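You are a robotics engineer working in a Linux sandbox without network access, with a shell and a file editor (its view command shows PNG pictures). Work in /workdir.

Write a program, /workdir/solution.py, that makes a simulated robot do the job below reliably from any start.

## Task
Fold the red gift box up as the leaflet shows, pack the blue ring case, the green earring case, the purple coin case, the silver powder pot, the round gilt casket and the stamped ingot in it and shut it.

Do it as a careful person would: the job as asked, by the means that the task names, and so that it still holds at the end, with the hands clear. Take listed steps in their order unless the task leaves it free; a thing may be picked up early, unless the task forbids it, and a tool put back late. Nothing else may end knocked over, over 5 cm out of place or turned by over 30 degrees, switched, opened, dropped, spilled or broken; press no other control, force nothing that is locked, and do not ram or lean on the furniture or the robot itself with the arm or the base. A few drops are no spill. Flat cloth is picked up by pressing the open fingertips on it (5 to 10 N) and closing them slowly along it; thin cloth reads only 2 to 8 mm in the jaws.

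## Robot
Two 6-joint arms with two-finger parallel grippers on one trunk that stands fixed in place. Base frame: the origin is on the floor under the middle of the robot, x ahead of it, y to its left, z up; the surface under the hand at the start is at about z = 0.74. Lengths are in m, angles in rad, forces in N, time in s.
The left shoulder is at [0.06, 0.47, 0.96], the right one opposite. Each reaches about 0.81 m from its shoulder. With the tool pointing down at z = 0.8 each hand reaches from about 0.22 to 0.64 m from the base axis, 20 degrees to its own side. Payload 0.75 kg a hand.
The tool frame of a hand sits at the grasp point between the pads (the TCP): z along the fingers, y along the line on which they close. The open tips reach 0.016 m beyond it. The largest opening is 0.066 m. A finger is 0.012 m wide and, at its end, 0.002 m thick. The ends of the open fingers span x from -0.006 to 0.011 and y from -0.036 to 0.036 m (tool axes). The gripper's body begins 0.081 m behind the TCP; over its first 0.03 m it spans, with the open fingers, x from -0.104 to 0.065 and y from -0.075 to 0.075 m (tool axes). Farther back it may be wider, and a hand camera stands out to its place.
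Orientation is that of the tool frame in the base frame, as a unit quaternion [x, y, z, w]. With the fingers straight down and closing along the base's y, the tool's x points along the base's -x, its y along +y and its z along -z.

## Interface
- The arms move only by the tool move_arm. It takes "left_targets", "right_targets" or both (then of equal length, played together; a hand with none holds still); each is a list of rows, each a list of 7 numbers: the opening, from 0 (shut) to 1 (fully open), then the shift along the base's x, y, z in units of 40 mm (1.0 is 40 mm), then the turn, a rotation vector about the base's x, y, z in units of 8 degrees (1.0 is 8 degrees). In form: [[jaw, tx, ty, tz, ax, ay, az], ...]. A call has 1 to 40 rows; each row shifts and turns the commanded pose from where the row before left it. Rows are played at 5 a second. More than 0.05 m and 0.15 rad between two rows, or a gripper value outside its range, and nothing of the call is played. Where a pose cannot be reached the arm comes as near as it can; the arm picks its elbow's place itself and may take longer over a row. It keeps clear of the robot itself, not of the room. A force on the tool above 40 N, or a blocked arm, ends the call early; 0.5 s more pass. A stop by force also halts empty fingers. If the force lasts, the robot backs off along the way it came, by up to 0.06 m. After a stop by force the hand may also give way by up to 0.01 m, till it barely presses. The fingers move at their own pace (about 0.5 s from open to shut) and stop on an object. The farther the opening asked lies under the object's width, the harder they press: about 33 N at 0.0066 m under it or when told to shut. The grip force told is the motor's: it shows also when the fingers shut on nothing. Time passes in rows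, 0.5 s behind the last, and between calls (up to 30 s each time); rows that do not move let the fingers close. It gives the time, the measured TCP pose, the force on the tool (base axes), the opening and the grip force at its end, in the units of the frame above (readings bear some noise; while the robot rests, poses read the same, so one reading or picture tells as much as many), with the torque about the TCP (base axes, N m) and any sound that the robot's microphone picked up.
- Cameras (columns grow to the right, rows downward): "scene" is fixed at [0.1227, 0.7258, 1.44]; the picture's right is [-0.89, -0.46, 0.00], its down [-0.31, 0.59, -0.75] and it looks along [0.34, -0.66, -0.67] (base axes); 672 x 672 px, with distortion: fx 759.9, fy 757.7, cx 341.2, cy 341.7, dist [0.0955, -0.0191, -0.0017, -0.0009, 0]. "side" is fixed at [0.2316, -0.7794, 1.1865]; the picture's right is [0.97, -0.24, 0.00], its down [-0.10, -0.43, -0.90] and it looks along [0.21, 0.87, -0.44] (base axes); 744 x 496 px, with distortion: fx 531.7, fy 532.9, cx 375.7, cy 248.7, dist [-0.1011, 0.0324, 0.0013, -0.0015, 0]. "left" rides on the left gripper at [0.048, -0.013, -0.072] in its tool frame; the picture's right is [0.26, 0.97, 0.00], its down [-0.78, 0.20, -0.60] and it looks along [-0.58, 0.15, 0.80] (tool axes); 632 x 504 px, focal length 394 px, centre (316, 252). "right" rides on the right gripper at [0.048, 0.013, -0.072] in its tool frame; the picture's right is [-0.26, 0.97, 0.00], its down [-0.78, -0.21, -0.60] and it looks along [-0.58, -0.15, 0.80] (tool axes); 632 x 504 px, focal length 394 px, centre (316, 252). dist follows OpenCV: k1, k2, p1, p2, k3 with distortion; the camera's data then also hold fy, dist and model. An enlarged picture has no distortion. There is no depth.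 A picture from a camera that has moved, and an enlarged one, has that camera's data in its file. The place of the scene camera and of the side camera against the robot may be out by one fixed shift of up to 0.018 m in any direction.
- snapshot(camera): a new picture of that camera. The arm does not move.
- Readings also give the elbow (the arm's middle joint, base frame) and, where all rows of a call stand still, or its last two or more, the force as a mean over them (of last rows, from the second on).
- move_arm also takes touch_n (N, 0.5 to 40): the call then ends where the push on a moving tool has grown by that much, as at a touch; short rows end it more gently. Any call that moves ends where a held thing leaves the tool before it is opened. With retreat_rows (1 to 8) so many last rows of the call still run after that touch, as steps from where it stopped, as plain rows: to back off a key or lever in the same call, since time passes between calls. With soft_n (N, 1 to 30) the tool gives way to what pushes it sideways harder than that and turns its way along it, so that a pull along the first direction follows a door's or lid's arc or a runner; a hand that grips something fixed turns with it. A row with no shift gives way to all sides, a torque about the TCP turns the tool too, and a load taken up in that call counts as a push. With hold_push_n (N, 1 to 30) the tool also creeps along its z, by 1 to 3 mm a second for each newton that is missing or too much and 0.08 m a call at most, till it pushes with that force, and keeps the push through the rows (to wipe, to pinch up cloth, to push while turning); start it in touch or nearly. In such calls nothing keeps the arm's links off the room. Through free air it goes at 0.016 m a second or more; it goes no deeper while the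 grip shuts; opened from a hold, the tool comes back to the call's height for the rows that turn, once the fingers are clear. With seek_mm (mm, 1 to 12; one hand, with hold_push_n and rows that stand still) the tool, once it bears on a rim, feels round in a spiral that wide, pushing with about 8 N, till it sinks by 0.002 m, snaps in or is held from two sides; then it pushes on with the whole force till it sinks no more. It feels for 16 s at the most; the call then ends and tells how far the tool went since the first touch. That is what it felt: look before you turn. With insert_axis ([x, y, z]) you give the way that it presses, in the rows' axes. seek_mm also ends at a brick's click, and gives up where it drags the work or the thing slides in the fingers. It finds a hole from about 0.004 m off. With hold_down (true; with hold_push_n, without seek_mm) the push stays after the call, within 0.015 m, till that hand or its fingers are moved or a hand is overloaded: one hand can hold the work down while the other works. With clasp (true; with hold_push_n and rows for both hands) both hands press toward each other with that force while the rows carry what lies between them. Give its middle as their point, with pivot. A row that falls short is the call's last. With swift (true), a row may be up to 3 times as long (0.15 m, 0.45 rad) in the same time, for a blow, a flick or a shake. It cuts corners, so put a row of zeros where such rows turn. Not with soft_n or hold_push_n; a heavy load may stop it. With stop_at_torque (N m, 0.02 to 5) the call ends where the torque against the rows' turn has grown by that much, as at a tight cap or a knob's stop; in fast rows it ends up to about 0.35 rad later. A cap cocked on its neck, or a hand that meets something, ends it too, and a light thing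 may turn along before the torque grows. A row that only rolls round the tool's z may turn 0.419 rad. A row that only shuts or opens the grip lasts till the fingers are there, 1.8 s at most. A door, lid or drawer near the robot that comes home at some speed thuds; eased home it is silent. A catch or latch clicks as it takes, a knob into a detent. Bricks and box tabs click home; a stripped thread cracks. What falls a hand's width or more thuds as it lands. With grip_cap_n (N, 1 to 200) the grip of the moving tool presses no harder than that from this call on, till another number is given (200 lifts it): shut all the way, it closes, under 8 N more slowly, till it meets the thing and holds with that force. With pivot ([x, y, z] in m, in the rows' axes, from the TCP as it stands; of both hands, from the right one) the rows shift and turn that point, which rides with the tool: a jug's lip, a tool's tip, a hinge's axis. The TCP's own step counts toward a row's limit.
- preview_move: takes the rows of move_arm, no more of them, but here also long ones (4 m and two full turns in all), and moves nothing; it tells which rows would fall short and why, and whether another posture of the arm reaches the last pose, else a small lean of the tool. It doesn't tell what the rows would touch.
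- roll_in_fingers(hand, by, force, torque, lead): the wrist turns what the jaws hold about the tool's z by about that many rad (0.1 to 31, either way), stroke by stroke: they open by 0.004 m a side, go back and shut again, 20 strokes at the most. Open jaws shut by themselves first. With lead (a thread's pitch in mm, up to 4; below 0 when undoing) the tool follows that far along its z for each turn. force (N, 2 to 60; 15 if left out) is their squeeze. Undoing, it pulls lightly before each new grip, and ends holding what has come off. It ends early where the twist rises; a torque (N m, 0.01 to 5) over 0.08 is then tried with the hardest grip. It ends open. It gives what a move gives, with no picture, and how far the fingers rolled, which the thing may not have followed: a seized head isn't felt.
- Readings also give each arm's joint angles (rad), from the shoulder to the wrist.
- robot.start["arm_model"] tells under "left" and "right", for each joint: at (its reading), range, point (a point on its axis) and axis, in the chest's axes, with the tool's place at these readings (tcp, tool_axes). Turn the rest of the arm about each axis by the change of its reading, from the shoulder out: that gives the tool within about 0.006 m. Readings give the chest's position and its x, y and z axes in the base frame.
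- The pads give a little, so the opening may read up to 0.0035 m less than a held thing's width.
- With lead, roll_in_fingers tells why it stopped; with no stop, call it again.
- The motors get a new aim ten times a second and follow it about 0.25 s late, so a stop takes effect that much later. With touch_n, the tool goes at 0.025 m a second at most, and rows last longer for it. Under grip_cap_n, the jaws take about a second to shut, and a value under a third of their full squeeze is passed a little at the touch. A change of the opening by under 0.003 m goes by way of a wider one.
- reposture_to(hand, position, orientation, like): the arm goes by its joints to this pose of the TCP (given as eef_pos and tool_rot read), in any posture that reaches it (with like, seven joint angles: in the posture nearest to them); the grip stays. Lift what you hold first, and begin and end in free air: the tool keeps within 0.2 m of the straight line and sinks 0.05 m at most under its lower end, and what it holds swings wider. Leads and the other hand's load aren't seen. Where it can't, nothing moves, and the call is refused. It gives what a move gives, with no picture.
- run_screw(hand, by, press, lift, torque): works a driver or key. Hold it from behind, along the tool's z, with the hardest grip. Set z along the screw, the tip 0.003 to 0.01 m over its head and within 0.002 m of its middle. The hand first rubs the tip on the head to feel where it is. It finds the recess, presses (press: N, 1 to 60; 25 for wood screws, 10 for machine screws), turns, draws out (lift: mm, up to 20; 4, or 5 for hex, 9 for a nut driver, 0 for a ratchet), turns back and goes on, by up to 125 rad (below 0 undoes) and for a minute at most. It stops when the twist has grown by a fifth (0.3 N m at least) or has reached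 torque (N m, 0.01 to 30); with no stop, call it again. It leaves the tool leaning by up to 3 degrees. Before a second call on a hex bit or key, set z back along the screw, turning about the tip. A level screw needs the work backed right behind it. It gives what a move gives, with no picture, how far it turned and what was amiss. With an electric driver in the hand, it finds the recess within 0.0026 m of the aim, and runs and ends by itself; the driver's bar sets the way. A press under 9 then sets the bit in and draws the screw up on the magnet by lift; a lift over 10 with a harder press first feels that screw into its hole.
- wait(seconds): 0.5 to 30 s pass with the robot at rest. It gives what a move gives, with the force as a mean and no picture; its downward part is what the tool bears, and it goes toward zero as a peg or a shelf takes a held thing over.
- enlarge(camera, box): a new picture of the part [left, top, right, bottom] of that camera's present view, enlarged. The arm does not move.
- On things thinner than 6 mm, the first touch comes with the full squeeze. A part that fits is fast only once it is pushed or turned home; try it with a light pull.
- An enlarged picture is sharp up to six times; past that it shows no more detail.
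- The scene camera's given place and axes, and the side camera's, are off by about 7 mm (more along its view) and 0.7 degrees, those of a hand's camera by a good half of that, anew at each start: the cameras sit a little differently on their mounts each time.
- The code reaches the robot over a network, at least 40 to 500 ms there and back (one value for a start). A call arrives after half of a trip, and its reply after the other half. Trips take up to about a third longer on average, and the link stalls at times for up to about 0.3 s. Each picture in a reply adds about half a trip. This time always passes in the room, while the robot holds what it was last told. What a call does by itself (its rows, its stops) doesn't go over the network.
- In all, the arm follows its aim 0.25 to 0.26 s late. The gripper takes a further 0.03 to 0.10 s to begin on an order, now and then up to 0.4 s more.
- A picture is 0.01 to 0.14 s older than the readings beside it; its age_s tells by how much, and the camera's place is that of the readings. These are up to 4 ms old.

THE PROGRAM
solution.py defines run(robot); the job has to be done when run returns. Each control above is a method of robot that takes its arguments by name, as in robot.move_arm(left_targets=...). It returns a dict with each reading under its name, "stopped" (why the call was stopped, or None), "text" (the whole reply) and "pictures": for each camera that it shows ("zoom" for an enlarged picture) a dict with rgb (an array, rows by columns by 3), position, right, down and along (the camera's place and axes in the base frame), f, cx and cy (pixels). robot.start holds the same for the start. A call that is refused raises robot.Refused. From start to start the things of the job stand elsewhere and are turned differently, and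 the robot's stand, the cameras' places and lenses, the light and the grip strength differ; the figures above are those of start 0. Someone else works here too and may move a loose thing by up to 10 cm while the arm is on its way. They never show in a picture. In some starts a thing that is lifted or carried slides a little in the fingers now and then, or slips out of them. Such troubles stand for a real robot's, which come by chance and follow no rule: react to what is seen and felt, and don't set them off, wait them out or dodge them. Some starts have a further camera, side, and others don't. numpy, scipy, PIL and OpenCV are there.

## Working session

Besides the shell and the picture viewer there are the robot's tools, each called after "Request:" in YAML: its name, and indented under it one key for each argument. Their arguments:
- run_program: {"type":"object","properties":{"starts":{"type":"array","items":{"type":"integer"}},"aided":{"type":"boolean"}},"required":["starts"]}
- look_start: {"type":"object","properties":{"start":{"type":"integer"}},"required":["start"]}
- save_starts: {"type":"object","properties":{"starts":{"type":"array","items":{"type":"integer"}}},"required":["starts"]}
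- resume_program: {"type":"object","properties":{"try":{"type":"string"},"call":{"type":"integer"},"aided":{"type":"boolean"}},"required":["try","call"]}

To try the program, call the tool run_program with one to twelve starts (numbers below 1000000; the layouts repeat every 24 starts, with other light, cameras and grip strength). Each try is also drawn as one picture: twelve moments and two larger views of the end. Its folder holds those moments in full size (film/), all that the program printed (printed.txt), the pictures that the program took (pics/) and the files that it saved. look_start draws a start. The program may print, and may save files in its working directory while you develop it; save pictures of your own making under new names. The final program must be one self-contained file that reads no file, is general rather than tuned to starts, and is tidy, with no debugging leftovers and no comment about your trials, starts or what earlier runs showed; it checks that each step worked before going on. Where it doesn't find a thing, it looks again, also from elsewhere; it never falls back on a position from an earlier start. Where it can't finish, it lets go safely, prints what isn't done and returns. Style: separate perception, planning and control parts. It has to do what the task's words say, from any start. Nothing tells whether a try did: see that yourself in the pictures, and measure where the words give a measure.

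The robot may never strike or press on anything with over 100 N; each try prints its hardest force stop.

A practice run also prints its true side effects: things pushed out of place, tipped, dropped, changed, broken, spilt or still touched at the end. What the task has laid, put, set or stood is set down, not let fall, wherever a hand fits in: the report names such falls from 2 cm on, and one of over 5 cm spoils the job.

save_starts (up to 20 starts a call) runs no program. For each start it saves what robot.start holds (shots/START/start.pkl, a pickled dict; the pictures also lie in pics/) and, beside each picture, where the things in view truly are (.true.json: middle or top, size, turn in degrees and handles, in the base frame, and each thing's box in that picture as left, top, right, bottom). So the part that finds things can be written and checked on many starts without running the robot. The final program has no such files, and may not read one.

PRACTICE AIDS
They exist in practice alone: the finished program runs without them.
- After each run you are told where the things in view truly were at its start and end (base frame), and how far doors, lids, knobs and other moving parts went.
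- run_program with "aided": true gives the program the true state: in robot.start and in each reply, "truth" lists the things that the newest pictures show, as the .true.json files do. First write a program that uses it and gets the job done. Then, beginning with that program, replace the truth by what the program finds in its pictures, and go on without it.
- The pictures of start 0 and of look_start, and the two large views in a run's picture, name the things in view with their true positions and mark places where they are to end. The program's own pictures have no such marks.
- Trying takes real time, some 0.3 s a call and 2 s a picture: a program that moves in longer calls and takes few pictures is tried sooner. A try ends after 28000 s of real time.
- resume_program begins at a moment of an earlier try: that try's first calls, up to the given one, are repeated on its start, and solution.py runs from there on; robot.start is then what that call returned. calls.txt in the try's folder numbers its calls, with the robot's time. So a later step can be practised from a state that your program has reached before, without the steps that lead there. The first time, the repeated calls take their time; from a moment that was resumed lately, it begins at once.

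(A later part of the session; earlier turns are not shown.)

View /workdir/tmp/m.png

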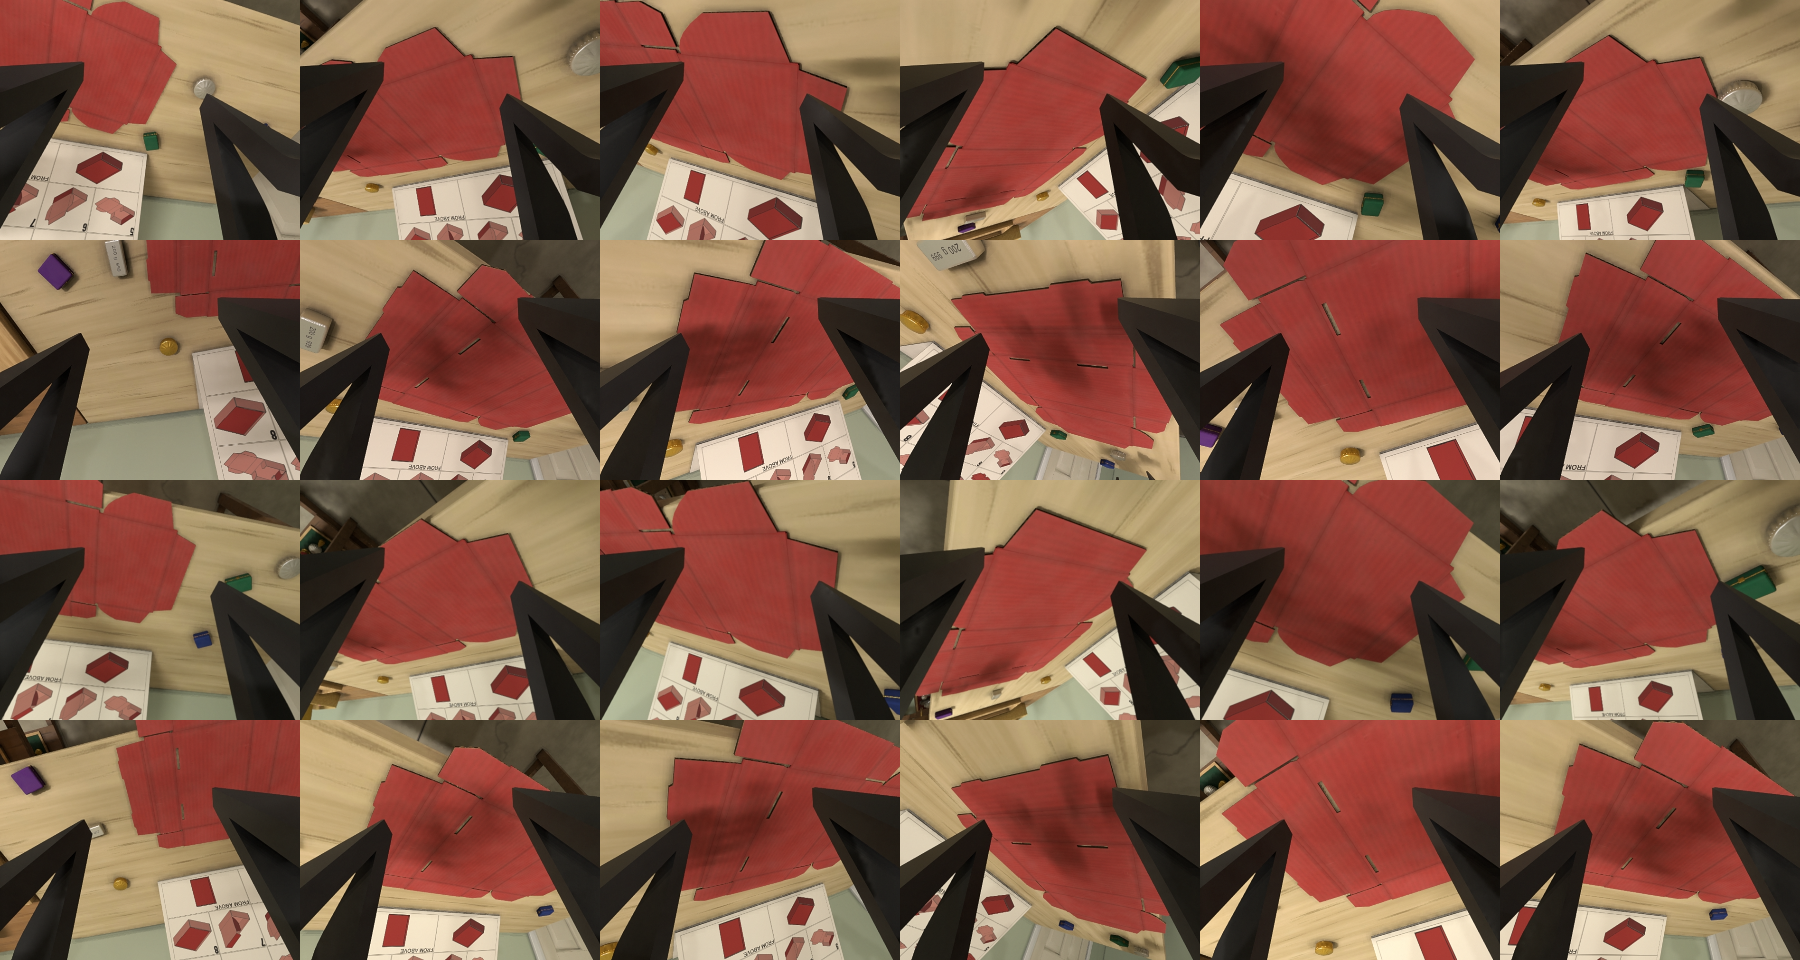

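```bash
cd /workdir && ls && wc -l src/*.py
```

```text
cal1.py
cal2.py
cal3.py
cal4.py
cal5.py
ch.py
dry.py
e1.py
e10.py
e11.py
e12.py
e13.py
e14.py
e2.py
e3.py
e4.py
e5.py
e6.py
e7.py
e8.py
e9.py
exlib.py
fitarm.py
fitfr.py
fitk.py
fitk2.py
kin.py
last.sh
lay.py
lg.sh
lg2.sh
lib.py
mk.sh
mz.py
pics
reach.py
rp.py
runs
shots
solution.py
src
src_015
src_019
st.py
start0
t1.py
tmp
tq.py
ts.py
util.py
  179 src/card.py
   87 src/ctl.py
   62 src/dev.py
   93 src/est.py
  274 src/fold.py
   15 src/geo.py
   27 src/job.py
   24 src/kin.py
  761 total
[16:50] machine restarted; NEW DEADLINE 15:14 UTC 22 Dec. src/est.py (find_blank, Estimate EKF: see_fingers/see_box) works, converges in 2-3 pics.
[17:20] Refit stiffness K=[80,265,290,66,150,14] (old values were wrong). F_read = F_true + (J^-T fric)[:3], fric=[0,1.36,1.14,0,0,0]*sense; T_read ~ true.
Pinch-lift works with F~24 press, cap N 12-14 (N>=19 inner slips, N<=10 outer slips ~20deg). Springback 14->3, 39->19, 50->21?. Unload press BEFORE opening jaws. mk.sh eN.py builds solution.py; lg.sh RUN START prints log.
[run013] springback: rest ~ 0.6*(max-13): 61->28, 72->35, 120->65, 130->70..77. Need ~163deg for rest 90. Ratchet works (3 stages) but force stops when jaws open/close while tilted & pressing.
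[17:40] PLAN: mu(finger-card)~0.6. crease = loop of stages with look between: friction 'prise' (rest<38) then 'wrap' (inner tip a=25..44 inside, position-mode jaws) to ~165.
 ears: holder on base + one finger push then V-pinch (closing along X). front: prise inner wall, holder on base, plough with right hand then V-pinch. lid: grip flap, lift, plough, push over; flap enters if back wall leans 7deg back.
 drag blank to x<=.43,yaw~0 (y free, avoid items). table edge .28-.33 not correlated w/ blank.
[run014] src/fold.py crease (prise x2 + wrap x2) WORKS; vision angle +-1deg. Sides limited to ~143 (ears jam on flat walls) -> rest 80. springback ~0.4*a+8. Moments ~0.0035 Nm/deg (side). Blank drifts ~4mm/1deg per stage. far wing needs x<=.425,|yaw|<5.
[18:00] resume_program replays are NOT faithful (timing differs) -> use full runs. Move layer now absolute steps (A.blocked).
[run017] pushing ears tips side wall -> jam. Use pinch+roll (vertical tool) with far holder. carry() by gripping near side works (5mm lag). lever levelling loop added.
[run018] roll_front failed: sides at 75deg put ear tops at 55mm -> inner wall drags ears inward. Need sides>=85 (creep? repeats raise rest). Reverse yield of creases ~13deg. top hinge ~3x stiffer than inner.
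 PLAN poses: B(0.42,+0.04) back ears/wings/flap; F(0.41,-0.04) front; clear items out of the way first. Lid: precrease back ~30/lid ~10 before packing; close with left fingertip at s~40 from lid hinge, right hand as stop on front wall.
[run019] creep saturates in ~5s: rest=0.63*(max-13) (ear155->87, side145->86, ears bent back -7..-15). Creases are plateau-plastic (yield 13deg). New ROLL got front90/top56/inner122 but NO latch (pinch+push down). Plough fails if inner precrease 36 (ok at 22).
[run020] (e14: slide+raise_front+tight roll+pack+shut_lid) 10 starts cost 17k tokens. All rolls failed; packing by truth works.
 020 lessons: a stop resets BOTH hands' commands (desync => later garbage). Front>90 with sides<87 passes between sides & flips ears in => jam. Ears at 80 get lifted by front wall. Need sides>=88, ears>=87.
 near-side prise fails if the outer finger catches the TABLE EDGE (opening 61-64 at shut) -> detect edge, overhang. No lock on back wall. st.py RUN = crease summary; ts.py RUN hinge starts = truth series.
```

```bash
cd /workdir && cat src/kin.py src/geo.py src/card.py
```

```text
import numpy as np
from scipy.spatial.transform import Rotation as Rot
UPPER,FORE,HAND,KINK=0.3059,0.3001,0.1999,0.1948
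Q_LOW=np.array([-3.054,-1.815,0.035,-3.054,-1.832,-3.054]); Q_HIGH=np.array([3.054,1.221,3.106,3.054,2.199,3.054])
def rot_y(a): c,s=np.cos(a),np.sin(a); return np.array([[c,0,s],[0,1,0],[-s,0,c]])
def rot_z(a): c,s=np.cos(a),np.sin(a); return np.array([[c,-s,0],[s,c,0],[0,0,1]])
def chain(h,q):
    s=1 if h=='left' else -1
    sh=np.array([0.06,0.47*s,0.9598]); R1=rot_z(-s*q[0]); R2=R1@rot_y(q[1]+KINK); el=sh+R2[:,2]*UPPER
    R3=R1@rot_y(q[1]+q[2]); wr=el+R3[:,2]*FORE; R4=R3@rot_z(-s*q[3]); R5=R4@rot_y(q[4]); R=R5@rot_z(-s*q[5])
    return wr+R[:,2]*HAND,R,np.array([sh,sh,el,wr,wr,wr]),np.array([[0,0,-s],R1[:,1],R1[:,1],-s*R3[:,2],R4[:,1],-s*R[:,2]])
def fk(h,q): return chain(h,q)[:2]
def ik(h,p,R):
    s=1 if h=='left' else -1
    w=p-R[:,2]*HAND-[0.06,0.47*s,0.9598]; d=np.linalg.norm(w)
    if d>UPPER+FORE-0.0005: return None
    q0=-s*np.arctan2(w[1],w[0]); a=np.arctan2(np.hypot(w[0],w[1]),w[2])
    b=np.arccos((UPPER**2+d*d-FORE**2)/(2*UPPER*d)); c=np.arccos((FORE**2+d*d-UPPER**2)/(2*FORE*d))
    q1=a-b-KINK; q2=a+c-q1
    M=(rot_z(-s*q0)@rot_y(q1+q2)).T@R
    return np.array([q0,q1,q2,-s*np.arctan2(M[1,2],M[0,2]),np.arccos(np.clip(M[2,2],-1,1)),-s*np.arctan2(M[2,1],-M[2,0])])
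def jac(h,q):
    p,R,P,A=chain(h,q); return np.vstack([np.cross(A,p-P).T,A.T])
def shoulder(h): return np.array([0.06,0.47 if h=='left' else -0.47,0.9598])
DEAD=np.array([2.5,11.7,8,3.5,3.5,3.5])*1e-3
def sag(name,q):
    p,R,P,A=chain(name,q); pts=[(P[1]+P[2])/2,(P[2]+P[3])/2,P[3]+R[:,2]*0.09]; G=np.zeros(6)
    for pt,last,m in zip(pts,(1,2,5),(0.8,0.75,0.75)): G[:last+1]-=np.cross(A,pt-P)[:last+1,2]*9.81*m
    return G*[0,0.0027,0.0026,0.02,0.012,0]
STIFF=np.array([80,265,290,66,150,14.])
def unit(v): v=np.asarray(v,float); return v/np.linalg.norm(v)
def frame(z,y):
    z=unit(z); y=np.asarray(y,float); y=unit(y-z*(y@z)); return np.stack([np.cross(y,z),y,z],1)
def aim(az,pitch,roll=0):
    az,pitch,roll=np.radians([az,pitch,roll])
    z=np.array([np.cos(az)*np.cos(pitch),np.sin(az)*np.cos(pitch),-np.sin(pitch)])
    return frame(z,[-np.sin(az),np.cos(az),0])@rot_z(roll)
def rotvec(R): return Rot.from_matrix(R).as_rotvec()
def turn(v): return Rot.from_rotvec(v).as_matrix()
import cv2
TABLE=0.74
THICK=3.0
def _rect(x0,x1,y0,y1): return [(x0,y0),(x1,y0),(x1,y1),(x0,y1)]
def _mirror(poly,s): return [(s*x,y) for x,y in poly][::s]
def _panels():
    P={'base':(None,(0,0),(1,0),[_rect(-96.6,96.6,-61,69),_rect(-96.6,96.6,-69,-65),_rect(-96.6,-71.5,-65,-61),_rect(-35,35,-65,-61),_rect(71.5,96.6,-65,-61)]),
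       'front':('base',(0,-69),(-1,0),[_rect(-98.1,98.1,-117.5,-69)]),
       'top':('front',(0,-116),(-1,0),[_rect(-93,93,-123,-116)]),
       'inner':('top',(0,-123),(-1,0),[[(-91,-169),(91,-169),(93,-123),(-93,-123)],_rect(37,70,-172,-169),_rect(-70,-37,-172,-169)]),
       'back':('base',(0,69),(1,0),[_rect(-96.5,96.5,69,117.1)]),
       'lid':('back',(0,116),(1,0),[_rect(-92.8,92.8,116,245)]),
       'flap':('lid',(0,244),(1,0),[[(-87,244),(87,244),(75,282.5),(-75,282.5)]])}
    for s,n in((1,'+'),(-1,'-')):
        P['side'+n]=('base',(s*96.6,0),(0,-s),[_mirror(_rect(96.6,143,-67.2,67.2),s)])
        P['fear'+n]=('side'+n,(0,-66),(-1,0),[_mirror([(99.6,-126),(131,-126),(141,-106),(141,-66),(99.6,-66)],s)])
        P['bear'+n]=('side'+n,(0,66),(1,0),[_mirror([(99.6,66),(141,66),(141,101),(131,120),(99.6,120)],s)])
        P['wing'+n]=('lid',(s*92,0),(0,-s),[_mirror([(92,122.6),(100,124),(110,131.3),(119.6,144.3),(130.5,165.3),(130.5,222.3),(92,237.6)],s)])
    return P
PANELS=_panels()
def panel_poses(angles):
    """Rotation and shift (m) of every panel in the box frame, for hinge angles in degrees."""
    out={}
    for name,(parent,at,axis,_) in PANELS.items():
        if parent is None: out[name]=(np.eye(3),np.zeros(3)); continue
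        R=turn(np.radians(angles.get(name,0.0))*np.array([*axis,0.0])); c=np.array([*at,THICK/2])/1000
        Rp,tp=out[parent]; out[name]=(Rp@R,tp+Rp@(c-R@c))
    return out
def _slabs():
    slabs=[]; marks=[]
    for k,(name,(_,_,_,polys)) in enumerate(PANELS.items()):
        for poly in polys:
            a=np.array(poly,float)/1000; b=np.roll(a,-1,0); t=(b-a)/np.linalg.norm(b-a,axis=1)[:,None]
            n=np.c_[t[:,1],-t[:,0],np.zeros(len(a))]
            slabs.append((k,np.vstack([[0,0,1],[0,0,-1],n]),np.r_[THICK/1000,0,np.sum(n[:,:2]*a,1)]))
            for p,q,tt,nn in zip(a,b,t,n):
                m=max(1,int(np.linalg.norm(q-p)/0.004))
                for u in(np.arange(m)+0.5)/m:
                    for z in(0,THICK/1000): marks.append([k,*(p+(q-p)*u),z,*tt,0,*nn])
    return slabs,np.array(marks)
SLABS,MARKS=_slabs()
NAMES=list(PANELS)
def cast(poses,eye,rays):
    """For rays in the box frame: range, panel index (-1 for none) and whether a printed face is hit."""
    best=np.full(len(rays),np.inf); who=np.full(len(rays),-1); face=np.zeros(len(rays),bool)
    for k,n,d in SLABS:
        R,t=poses[NAMES[k]]; N=n@R.T; gap=d+N@t-N@eye; den=rays@N.T
        den[np.abs(den)<1e-12]=1e-12
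        hit=gap/den; ins=np.where(den<0,hit,-np.inf); enter=ins.max(1); leave=np.where(den>0,hit,np.inf).min(1)
        ok=(enter<leave)&(enter>0)&(enter<best)
        best[ok]=enter[ok]; who[ok]=k; face[ok]=ins[ok].argmax(1)<2
    return best,who,face
class View:
    """One picture with its lens and its camera's pose (columns of R: right, down, along)."""
    def __init__(s,pic):
        s.rgb=np.asarray(pic['rgb']); s.f=np.array([pic['f'],pic.get('fy') or pic['f']],float); s.c=np.array([pic['cx'],pic['cy']])-0.5
        s.p=np.array(pic['position'],float); s.R=Rot.from_matrix(np.stack([pic['right'],pic['down'],pic['along']],1)).as_matrix()
        if pic.get('dist') is not None:
            K=np.array([[s.f[0],0,s.c[0]],[0,s.f[1],s.c[1]],[0,0,1]]); s.rgb=cv2.undistort(s.rgb,K,np.asarray(pic['dist'],float))
        im=cv2.GaussianBlur(s.rgb.astype(np.float32),(0,0),0.6); r,g,b=im[...,0],im[...,1],im[...,2]
        s.redness=r-1.25*np.maximum(g,b); s.red=(s.redness>0.14*r)&(r>35)&(g<1.45*b+12)
        s.dark=(im.max(2)<105)&(r<1.35*g+4)
        s.blind=cv2.dilate(cv2.morphologyEx(s.dark.astype(np.uint8),cv2.MORPH_OPEN,np.ones((9,9),np.uint8)),np.ones((9,9),np.uint8))>0
    def pixels(s,P,pose=None):
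        R,p=pose or(s.R,s.p); d=(np.asarray(P)-p)@R
        return d[...,:2]/np.maximum(d[...,2:],1e-3)*s.f+s.c
    def rays(s,uv,pose=None):
        R,p=pose or(s.R,s.p); d=np.concatenate([(uv-s.c)/s.f,np.ones(uv.shape[:-1]+(1,))],-1)@R.T
        return d/np.linalg.norm(d,axis=-1,keepdims=True)
    def sample(s,im,uv):
        uv=uv.astype(np.float32); return cv2.remap(im.astype(np.float32),uv[...,0],uv[...,1],cv2.INTER_LINEAR,borderMode=cv2.BORDER_REPLICATE)
    def inside(s,uv,m=3):
        h,w=s.red.shape; return(uv[...,0]>m)&(uv[...,1]>m)&(uv[...,0]<w-1-m)&(uv[...,1]<h-1-m)
def place_marks(poses,idx,what=slice(1,4)):
    R=np.array([poses[n][0] for n in NAMES]); t=np.array([poses[n][1] for n in NAMES]); k=MARKS[idx,0].astype(int)
    P=np.einsum('nij,nj->ni',R[k],MARKS[idx,what])
    return P+t[k] if what.start==1 else P
def outline(view,pose,poses,panels=None):
    """The marks that show as a border of red in this view, with their pixels and outward normals."""
    idx=np.flatnonzero(np.isin(MARKS[:,0],range(len(NAMES)) if panels is None else panels)); P=place_marks(poses,idx); uv=view.pixels(P,pose)
    keep=view.inside(uv)&((P-pose[1])@pose[0][:,2]>0.02); idx,P,uv=idx[keep],P[keep],uv[keep]
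    t=view.pixels(P+1e-4*place_marks(poses,idx,slice(4,7)),pose)-uv; n=np.c_[t[:,1],-t[:,0]]/(np.linalg.norm(t,axis=1)[:,None]+1e-12)
    keep=(idx//2*0.618)%1<np.linalg.norm(t,axis=1)*40/6; idx,P,uv,n=idx[keep],P[keep],uv[keep],n[keep]
    o=view.pixels(P+1e-4*place_marks(poses,idx,slice(7,10)),pose)-uv; n*=np.sign(np.sum(o*n,1))[:,None]
    r_in,who,face_in=cast(poses,pose[1],view.rays(uv-0.4*n,pose)); _,_,face_out=cast(poses,pose[1],view.rays(uv+0.4*n,pose)); _,_,face_far=cast(poses,pose[1],view.rays(uv+1.5*n,pose))
    _,_,face_deep=cast(poses,pose[1],view.rays(uv-2*n,pose)); slot=(MARKS[idx,0]==0)&(MARKS[idx,2]<0)&(np.abs(MARKS[idx,1])<0.09)
    keep=~slot&face_in&face_deep&~face_out&~face_far&(who==MARKS[idx,0])&(np.abs(r_in-np.linalg.norm(P-pose[1],axis=1))<0.003)
    return idx[keep],uv[keep],n[keep]
def find_edges(view,uv,n,reach,blind=True):
    """Offset along n to the nearest strong fall of redness, and whether one was found."""
    steps=np.arange(-reach-2,reach+2.01,0.5); line=uv[:,None]+steps[None,:,None]*n[:,None]
    red=view.sample(view.redness,line); fall=red[:,:-4]-red[:,4:]; at=steps[2:-2]
    mask=view.sample(view.red,line); ok=(mask[:,:-4]>0.5)&~(blind&(view.sample(view.blind,line)[:,2:-2]>0))&view.inside(line[:,2:-2])
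    fall=np.where(ok,fall/np.maximum(red[:,:-4],25),0)
    raw=red[:,:-4]-red[:,4:]; peak=ok&(raw>=np.roll(raw,1,1))&(raw>np.roll(raw,-1,1))&(fall>0.4)&(raw>10); peak[:,[0,-1]]=False
    j=np.where(peak,np.abs(at),1e3).argmin(1).clip(1,len(at)-2); i=np.arange(len(uv)); a,b,c=raw[i,j-1],raw[i,j],raw[i,j+1]
    return at[j]+0.25*np.clip((a-c)/np.minimum(a-2*b+c,-1e-6),-1,1),peak.any(1)
def robust_fit(match,mean,root,u=None,reaches=(14,9,6,4,3,2)):
    """Fits z = mean + root @ u (u standard normal) to picture edges. match(z, reach) gives the misfit function and the count sought."""
    u=np.zeros(len(mean)) if u is None else u; one=np.eye(len(mean))
    for reach in reaches:
        z=mean+root@u; misfit,sought=match(z,reach); r=misfit(z)
        J=np.stack([(misfit(z+root[:,i]*1e-3)-r)*1e3 for i in range(len(z))],1); du=np.zeros(len(z))
        for _ in range(6):
            e=r+J@du; w=1/(1+(e/(0.3*reach))**2)**2/4
            H=J.T@(J*w[:,None])+one; du=du-np.linalg.solve(H,J.T@(w*e)+du+u)
        u=u+du
    return mean+root@u,root@np.linalg.inv(H)@root.T,int(np.sum(np.abs(r+J@du)<1.2)),int(sought)
def match_card(view,cam,angles,reach):
    idx,uv,n=outline(view,cam,panel_poses(angles))
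    if len(idx)==0: return(lambda cam,angles:np.zeros(0)),0
    off,ok=find_edges(view,uv,n,reach); sought=np.sum(view.sample(view.blind,uv[None])==0)
    idx,uv,n=idx[ok],(uv+off[:,None]*n)[ok],n[ok]
    return(lambda cam,angles:np.sum((view.pixels(place_marks(panel_poses(angles),idx),cam)-uv)*n,1)),sought
FINGER=np.array([[8.07,1.78,16],[8.07,0,16],[-1.79,0,16],[13.32,13.15,-10],[-10.98,2.46,-10]])/1000
def finger_marks(opening):
    u=np.linspace(0.12,0.88,10)[:,None]; P=[]; T=[]; inner=[]
    for s in(-1,1):
        V=FINGER*[1,s,1]+[0,s*opening/2,0]
        for i,j in((0,3),(1,2),(2,4)):
            P.append(V[i]+(V[j]-V[i])*u); T.append(unit(V[j]-V[i])+0*u); inner.append(np.array([0.003,s*(opening/2+0.002),0.004])+0*u)
    return np.vstack(P),np.vstack(T),np.vstack(inner)
def match_fingers(view,cam,opening,reach):
    P,T,inner=finger_marks(opening); uv=view.pixels(P,cam); t=view.pixels(P+1e-4*T,cam)-uv
    n=np.c_[t[:,1],-t[:,0]]/np.linalg.norm(t,axis=1)[:,None]; n*=np.sign(np.sum((view.pixels(inner,cam)-uv)*n,1))[:,None]
    off,ok=find_edges(view,uv,n,reach,blind=False); uv=uv+off[:,None]*n; ok&=view.sample(view.blind,(uv+7*n)[None])[0]>0
    return(lambda cam:np.sum((view.pixels(P[ok],cam)-uv[ok])*n[ok],1)),len(P)
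def finger_shift(view,cam,opening):
    """The shift of the camera across its view that best puts the fingers on the dark parts of the picture."""
    P,T,inner=finger_marks(opening); uv=view.pixels(P,cam); t=view.pixels(P+1e-4*T,cam)-uv
    n=np.c_[t[:,1],-t[:,0]]/np.linalg.norm(t,axis=1)[:,None]; n*=np.sign(np.sum((view.pixels(inner,cam)-uv)*n,1))[:,None]
    dark=cv2.GaussianBlur(view.dark.astype(np.float32),(0,0),3); steps=np.arange(-0.012,0.0121,0.0015)
    shifts=np.stack(np.meshgrid(steps,steps,steps[::2]),-1).reshape(-1,3)@cam[0].T; uv=view.pixels(P[None]-shifts[:,None],cam)
    return shifts[np.argmax((view.sample(dark,uv+4*n)-view.sample(dark,uv-4*n)).sum(1))]
def coarse_turn(view,pose,poses,span=7.0):
    """The small turn of the camera (own axes) that lays the model's red best over the picture's."""
    step=4; seen=np.where(view.blind,0,np.where(view.red,1.0,-1.0))[::step,::step].astype(np.float32)
    h,w=seen.shape; m=24; K=np.array([[view.f[0]/step,0,view.c[0]/step],[0,view.f[1]/step,view.c[1]/step],[0,0,1]])
    uv=np.stack(np.meshgrid(np.arange(-m,w+m),np.arange(-m,h+m)),-1)*float(step)
    model=cv2.GaussianBlur(cast(poses,pose[1],view.rays(uv.reshape(-1,2),pose))[2].reshape(uv.shape[:2]).astype(np.float32),(0,0),1.0)
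    Km=K+[[0,0,m],[0,0,m],[0,0,0]]; Ki=np.linalg.inv(K)
    def score(v): return float(np.sum(seen*cv2.warpPerspective(model,Km@turn(np.radians(v))@Ki,(w,h),flags=cv2.INTER_LINEAR|cv2.WARP_INVERSE_MAP)))-0.3*float(v@v)
    best=np.zeros(3)
    for d in(span/2,span/4,span/8,span/16):
        for _ in range(2): best=max((best+d*(np.array(k)-1) for k in np.ndindex(3,3,3)),key=score)
    return np.radians(best)

def carried_by(hinge):
    """The panels that turn with this hinge."""
    names=[hinge]
    for name,(parent,*_) in PANELS.items():
        if parent in names: names.append(name)
    return names
def search_card(view,cam,angles,hinge,shift,yaw):
    """The likeliest few (camera pose, hinge angle) pairs on a grid of box shifts, turns and hinge angles."""
    R,p=cam; scale=view.f[0]*max(0.3,-R[2,2])/max(p[2],0.1); step=max(0.003,shift/6)
    seen=cv2.GaussianBlur(np.where(view.blind,0,np.where(view.red,1.0,-1.0)).astype(np.float32),(0,0),0.5*step*scale); seen=np.pad(seen[1:-1,1:-1],1)
    known=cv2.erode(np.pad(~view.blind[1:-1,1:-1],1).astype(np.float32),np.ones((7,7)))
    centre=(p-R[:,2]*p[2]/min(R[2,2],-0.3))*[1,1,0]; d=np.arange(-shift,shift+1e-6,step); grid=np.stack(np.meshgrid(d,d,np.arange(-3,4)*yaw/3),-1).reshape(-1,3)
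    turns=Rot.from_rotvec(grid[:,2:]*[0,0,1]).as_matrix(); Rs=turns@R; ps=turns@(p-centre)+centre+grid*[1,1,0]
    def score(angles,panels):
        poses=panel_poses(angles); idx,_,n=outline(view,cam,poses,panels); idx,n=idx[::2],n[::2]
        if len(idx)==0: return np.zeros(len(grid))
        c=(place_marks(poses,idx)[None]-ps[:,None])@Rs; uv=c[...,:2]/np.maximum(c[...,2:],1e-3)*view.f+view.c; n=n*0.6*step*scale
        return np.sum(view.sample(known,uv)*((view.sample(seen,uv-n)-view.sample(seen,uv+n))/2-0.2),1)
    own=[NAMES.index(n) for n in carried_by(hinge)] if hinge else []
    fixed=score(angles,[k for k in range(len(NAMES)) if k not in own])-2*np.sum((grid/[shift,shift,yaw])**2,1); found=[]
    for angle in np.arange(0,126,7) if hinge else [None]:
        total=fixed+(score({**angles,hinge:angle},own) if hinge else 0); k=total.argmax(); found.append((total[k],(Rs[k],ps[k]),angle))
    best=[]
    for _,pose,angle in sorted(found,key=lambda f:-f[0]):
        if len(best)<3 and all(abs(angle-b[1])>10 for b in best): best.append((pose,angle))
    return best
def support(view,cam,angles,panels=None):
    """How many marks of these panels lie on an edge of the picture, and how many should."""
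    idx,uv,n=outline(view,cam,panel_poses(angles),panels)
    if len(idx)==0: return 0,0
    off,ok=find_edges(view,uv,n,3); free=view.sample(view.blind,uv[None])[0]==0
    return int(np.sum(ok&(np.abs(off)<1.5))),int(np.sum(free|ok))
```

```bash
cd /workdir && cat src/est.py src/ctl.py
```

```text
HINGES=NAMES[1:]
TIP=np.array([0.0031,0,0.016])
def table_map(views,res=0.004,x=(0.1,0.8),y=(-0.5,0.55)):
    """Evidence of red on the table's plane: above 0 red, under 0 something else."""
    X,Y=np.meshgrid(np.arange(*x,res),np.arange(*y,res),indexing='ij'); P=np.stack([X,Y,np.full_like(X,TABLE+THICK/1000)],-1); total=np.zeros(X.shape,np.float32)
    for v in views:
        uv=v.pixels(P); total+=v.inside(uv)*v.sample(np.where(v.blind,0,np.where(v.red,1,-1)),uv)
    return np.clip(total,-1,1),np.array([x[0],y[0]])
def find_blank(views,res=0.004):
    """Place and turn of the flat blank, and the share of its area that was seen red."""
    seen,origin=table_map(views,res); m=80; seen=np.pad(seen,m); best=(-np.inf,)
    for yaw in np.radians(np.arange(-180,180,3)):
        mask=np.zeros((2*m+1,2*m+1),np.float32)
        for _,_,_,polys in PANELS.values():
            for poly in polys: cv2.fillConvexPoly(mask,np.round(((np.array(poly)/1000@rot_z(yaw)[:2,:2].T)/res+m)[:,::-1]*8).astype(np.int32),1.0,shift=3)
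        score=cv2.matchTemplate(seen,mask,cv2.TM_CCORR); i=np.unravel_index(score.argmax(),score.shape)
        if score[i]>best[0]: best=(score[i],np.r_[origin+np.array(i)*res,yaw],score[i]/mask.sum())
    return best[1],best[2]
class Estimate:
    """Kalman filter over both arms' calibration, the box's place and its hinge angles."""
    ARM={'left':slice(0,15),'right':slice(15,30)}; BOX=slice(30,33); FOLD=slice(33,None)
    def __init__(s):
        arm=[.015,.01,.01,.05,.03,.04]+[.008]*3+[.004]*3+[.004]*3
        s.x=np.zeros(33+len(HINGES)); s.P=np.diag(np.r_[arm,arm,.015,.015,.05,[0.05]*len(HINGES)]**2); s.last={}; s.fingers=set(); s.loose=np.zeros(2); s.views={h:0 for h in s.ARM}
    def tool(s,h,q,x=None):
        c=(s.x if x is None else x)[s.ARM[h]]; p,R=fk(h,q+c[:6]); return p+c[12:],R
    def tips(s,h,q):
        p,R=s.tool(h,q); return p+R@TIP,R
    def joints(s,h,p,R):
        c=s.x[s.ARM[h]]; q=ik(h,p-R@TIP-c[12:],R); return None if q is None else q-c[:6]
    def mount(s,h,x=None):
        c=(s.x if x is None else x)[s.ARM[h]]; k=1 if h=='left' else -1
        R=Rot.from_matrix([[0.2562*k,-0.7758,-0.5766],[0.9666,0.2056*k,0.1527*k],[0,-0.5965,0.8026]]).as_matrix()
        return R@turn(c[6:9]),np.array([0.048,-0.013*k,-0.072])+c[9:12]
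    def camera(s,h,q,x=None):
        p,R=s.tool(h,q,x); Rm,pm=s.mount(h,x); return R@Rm,p+R@pm
    def box(s,x=None):
        b=(s.x if x is None else x)[s.BOX]; return rot_z(b[2]),np.array([b[0],b[1],TABLE])
    def angles(s): return dict(zip(HINGES,s.x[s.FOLD]))
    def _reset(s,i,value,sd):
        s.x[i]=value; s.P[i,:]=0; s.P[:,i]=0; s.P[i,i]=sd**2
    def expect(s,hinge,angle,sd): s._reset(33+HINGES.index(hinge),angle,sd)
    def disturb(s,shift,yaw,to=None):
        if to is not None: s.x[s.BOX]=to
        s.P[s.BOX,s.BOX]+=np.diag([shift,shift,np.radians(yaw)])**2; s.loose=np.hypot(s.loose,[shift,np.radians(yaw)])
    def _slope(s,f,x):
        z=f(x); return z,np.stack([(f(x+d)-z)*1e6 for d in np.eye(len(x))*1e-6],1)
    def _absorb(s,f,noise,fit,least):
        z0,H=s._slope(f,s.x); S=H@s.P@H.T+np.diag(noise)**2; z,C,hits,sought=fit(z0,np.linalg.cholesky(S))
        far=float((z-z0)@np.linalg.solve(S,z-z0)); s.info=(hits,sought,round(far,1))
        if not least(hits,sought): return False
        gain=np.linalg.inv(C)-np.linalg.inv(S); pull=np.linalg.solve(C,z-z0); x=s.x
        for _ in range(3):
            zi,H=s._slope(f,x); S=H@s.P@H.T+np.diag(noise)**2; K=s.P@H.T@np.linalg.inv(S); C=np.linalg.inv(gain+np.linalg.inv(S)); zi=zi+H@(s.x-x)
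            x=s.x+K@C@(pull-gain@(zi-z0))
        s.x=x; s.P=s.P-K@(S-C)@K.T; s.P=(s.P+s.P.T)/2
        return True
    def see_fingers(s,h,view,opening):
        R0,p0=s.mount(h); cam=lambda z:(R0@turn(z[:3]),z[3:])
        def f(x): R,p=s.mount(h,x); return np.r_[rotvec(R0.T@R),p]
        def match(z,reach):
            misfit,sought=match_fingers(view,cam(z),opening,reach); return(lambda z:misfit(cam(z))),sought
        def fit(z0,root):
            if h in s.fingers: return robust_fit(match,z0,root,reaches=(6,3,2))
            return robust_fit(match,z0,root,np.linalg.solve(root,np.r_[0,0,0,finger_shift(view,(R0,p0),opening)]),(9,6,4,3,2))
        if s._absorb(f,[0.001]*3+[0.0002]*3,fit,lambda hits,sought:hits>=30): s.fingers.add(h)
    def see_box(s,h,q,view,watch=None):
        i=s.ARM[h].start+12; way=min(1.0,np.linalg.norm(q-s.last.get(h,q))); s.last[h]=q; s.P[i:i+3,i:i+3]+=np.eye(3)*way*0.0007**2
        def relative(x):
            R,p=s.camera(h,q,x); RB,pB=s.box(x); return RB.T@R,RB.T@(p-pB)
        R0,p0=relative(s.x); split=lambda z:((R0@turn(z[:3]),z[3:6]),dict(zip(HINGES,z[6:])))
        def f(x): R,p=relative(x); return np.r_[rotvec(R0.T@R),p,x[s.FOLD]]
        def match(z,reach):
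            misfit,sought=match_card(view,*split(z),reach); return(lambda z:misfit(*split(z))),sought
        def fit(z0,root):
            S=root@root.T; refine=lambda z,reaches:robust_fit(match,z0,root,np.linalg.solve(root,z-z0),reaches); tries=[]
            if s.views[h]<3:
                tries.append(robust_fit(match,z0,root))
                tries.append(refine(z0+np.r_[coarse_turn(view,(R0,p0),panel_poses(s.angles())),np.zeros(len(z0)-3)],(24,16,12,9,6,4,3,2)))
            elif watch or s.loose[0]>0.002:
                for(R,p),angle in search_card(view,(R0,p0),s.angles(),watch,max(0.006,3*s.loose[0]),max(0.03,3*s.loose[1])):
                    z=np.r_[rotvec(R0.T@R),p,z0[6:]]
                    if watch: z[6+HINGES.index(watch)]=angle
                    tries.append(refine(z,(10,6,3,2)))
            else: tries.append(robust_fit(match,z0,root))
            z,C,hits,sought=max(tries,key=lambda t:t[2]-0.5*t[3]); s.shown=split(z); s.own=None
            if watch:
                s.own=support(view,*split(z),[NAMES.index(n) for n in carried_by(watch)])
                if s.own[0]<max(8,0.6*s.own[1]): hits=0
            return z,C,hits,sought
        if not s._absorb(f,[0.003]*3+[0.0006]*3+[0.03]*len(HINGES),fit,lambda hits,sought:hits>=20 and hits>0.55*sought+6): return False
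        s.loose=np.zeros(2); s.views[h]+=1
        return True
import re
WIDE=0.066
class Failed(Exception): pass
class Hand:
    """Turns wanted fingertip poses into rows, allowing for sag, joint friction and the push asked for."""
    def __init__(s,name,est):
        s.name=name; s.est=est; s.side=1 if name=='left' else -1; s.sense=np.zeros(6); s.bias=np.zeros(6); s.gap=WIDE; s.load=np.zeros(6)
    def read(s,r):
        s.raw=(np.array(r[s.name+'_eef_pos']),Rot.from_quat(r[s.name+'_tool_rot']).as_matrix())
        q=ik(s.name,*s.raw); joints=np.delete(r[s.name+'_joint angles'],2); s.q=joints if q is None or np.abs(q-joints).max()>0.05 else q
        s.F=np.array(r[s.name+'_contact_force']); s.T=np.array(r[s.name+'_wrist_torque']); s.opening=r[s.name+'_opening']; s.grip=r[s.name+'_finger_force']
    def now(s): return s.est.tips(s.name,s.q)
    def aimed(s): return s.est.tips(s.name,s.goal)
    def solve(s,p,R):
        q=s.est.joints(s.name,np.asarray(p,float),R)
        return None if q is None or np.any(q<Q_LOW) or np.any(q>Q_HIGH) else q
    def need(s,p,R):
        q=s.solve(p,R)
        if q is None: raise Failed(f'the {s.name} hand cannot reach {np.round(p,3)}')
        return q
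    def line(s,p=None,R=None,speed=0.1,n=None,**kw):
        p0,R0=s.aimed(); R=R0 if R is None else R; p=p0 if p is None else np.asarray(p); rv=rotvec(R@R0.T)
        n=n or max(1,int(np.ceil(max(np.linalg.norm(p-p0)/(0.2*speed),np.linalg.norm(rv)/min(0.12,speed*1.2)))))
        return s.path([(p0+(p-p0)*k/n,turn(rv*k/n)@R0) for k in range(1,n+1)],**kw)
    def path(s,poses,**kw): return s.play([s.need(p,R) for p,R in poses],**kw)
    def swing(s,p,R,**kw):
        q=s.need(p,R); n=1
        while True:
            qs=[s.goal+(q-s.goal)*k/n for k in range(n+1)]; P=[fk(s.name,a) for a in qs]
            if all(np.linalg.norm(a[0]-b[0])<0.034 and np.linalg.norm(rotvec(a[1]@b[1].T))<0.115 for a,b in zip(P,P[1:])): return s.play(qs[1:],**kw)
            n+=1
    def play(s,qs,gap=None,push=None,at=None):
        """push: the force that the hand is to exert by the last row; at: where it acts."""
        gaps=np.broadcast_to(s.gap if gap is None else gap,len(qs)); s.gap=float(gaps[-1])
        w0=w1=s.load; steps=[]
        if push is not None:
            p,R=s.est.tips(s.name,qs[-1]); w1=np.r_[push,np.cross(p if at is None else at,push)]
            w=w0+(w1-w0)*(k+1)/len(qs); tcp=s.est.tool(s.name,q)[0]
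            s.sense=np.clip(s.sense+(q-s.goal)/0.0005,-1,1); s.goal=q
            told=q+DEAD*s.sense-sag(s.name,q)-s.bias+jac(s.name,q).T@np.r_[w[:3],w[3:]-np.cross(tcp,w[:3])]/STIFF
            steps.append((float(gaps[k]),*fk(s.name,np.clip(told,np.maximum(Q_LOW+0.01,[-9,-9,KINK+0.1,-9,-9,-9]),Q_HIGH-0.006))))
        s.load=w1
        return steps
    def stay(s,n=1,**kw): return s.play([s.goal]*n,**kw)
class Arms:
    def __init__(s,robot,est):
        s.robot=robot; s.est=est; s.left=Hand('left',est); s.right=Hand('right',est); s.hands=(s.left,s.right); s.n=0; s.clicks=0; s.T={}; s.read(robot.start)
        for h in s.hands: h.goal=h.q; h.cmd=h.raw
    def read(s,r):
        s.r=r; s.note(r)
        for h in s.hands: h.read(r)
    def repose(s,h,p,R):
        q=h.need(p,R); q0=h.q; h.cmd=fk(h.name,q)
        s.read(s.robot.reposture_to(hand=h.name,position=h.cmd[0].tolist(),orientation=Rot.from_matrix(h.cmd[1]).as_quat().tolist(),like=np.insert(q,2,0).tolist())); s.n+=1
        h.goal=q; h.sense=np.sign(q-q0); h.load=np.zeros(6); s.report(h,'free')
    def rows(s,steps):
        """Rows for move_arm, and for each row the step that it leads to."""
        rows={h:[] for h in steps}; owner=[]; at={h:h.cmd for h in steps}
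        for k in range(max(map(len,steps.values()))):
            to={h:v[min(k,len(v)-1)] for h,v in steps.items()}; by={h:(to[h][1]-at[h][0],rotvec(to[h][2]@at[h][1].T)) for h in steps}
            m=int(max(max(np.linalg.norm(dp)/0.049,np.linalg.norm(rv)/0.148) for dp,rv in by.values()))+1; owner+=[k]*m
            for h,(dp,rv) in by.items(): rows[h]+=[[float(np.clip(to[h][0]/WIDE,0,1)),*(dp/m/0.04).tolist(),*(rv/m/np.radians(8)).tolist()]]*m; at[h]=to[h][1:]
        return rows,owner
    def move(s,steps,learn=False,tag='free',**kw):
        while steps:
            rows,owner=s.rows(steps); n=len(owner) if len(owner)<=40 else owner.index(owner[40])
            s.read(s.robot.move_arm(**{h.name+'_targets':r[:n] for h,r in rows.items()},**kw)); s.n+=1
            for h in steps: s.report(h,tag)
            s.clicks+='click' in s.r['text'].lower()
            s.blocked=bool(s.r['stopped']) and 'held thing' not in s.r['stopped']
            if s.r['stopped']:
                for h in steps: h.cmd=h.raw
                if s.blocked:
                    for h in steps: h.goal=h.q; h.load=np.zeros(6)
                    return False
                k=owner[int(re.search(r'row (\d+)',s.r['text']).group(1))-1]; steps={h:v[min(k,len(v)-1):] for h,v in steps.items()}; continue
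            for h,v in steps.items(): h.cmd=v[min(owner[n-1],len(v)-1)][1:]
            if n==len(owner): break
            steps={h:v[min(owner[n],len(v)-1):] for h,v in steps.items()}
        if learn:
            for h in steps: h.bias=h.bias+0.7*np.clip(h.q-h.goal,-0.03,0.03)
        return True
    def snap(s,h):
        r=s.robot.snapshot(camera=h.name); s.n+=1; s.note(r); return View(r['pictures'][h.name])
    def look(s,h,view=None,watch=None):
        view=view or s.snap(h); s.dump(h,watch); s.est.see_fingers(h.name,view,h.opening); ok=s.est.see_box(h.name,h.q,view,watch); s.seen(h,view,ok); return ok
```

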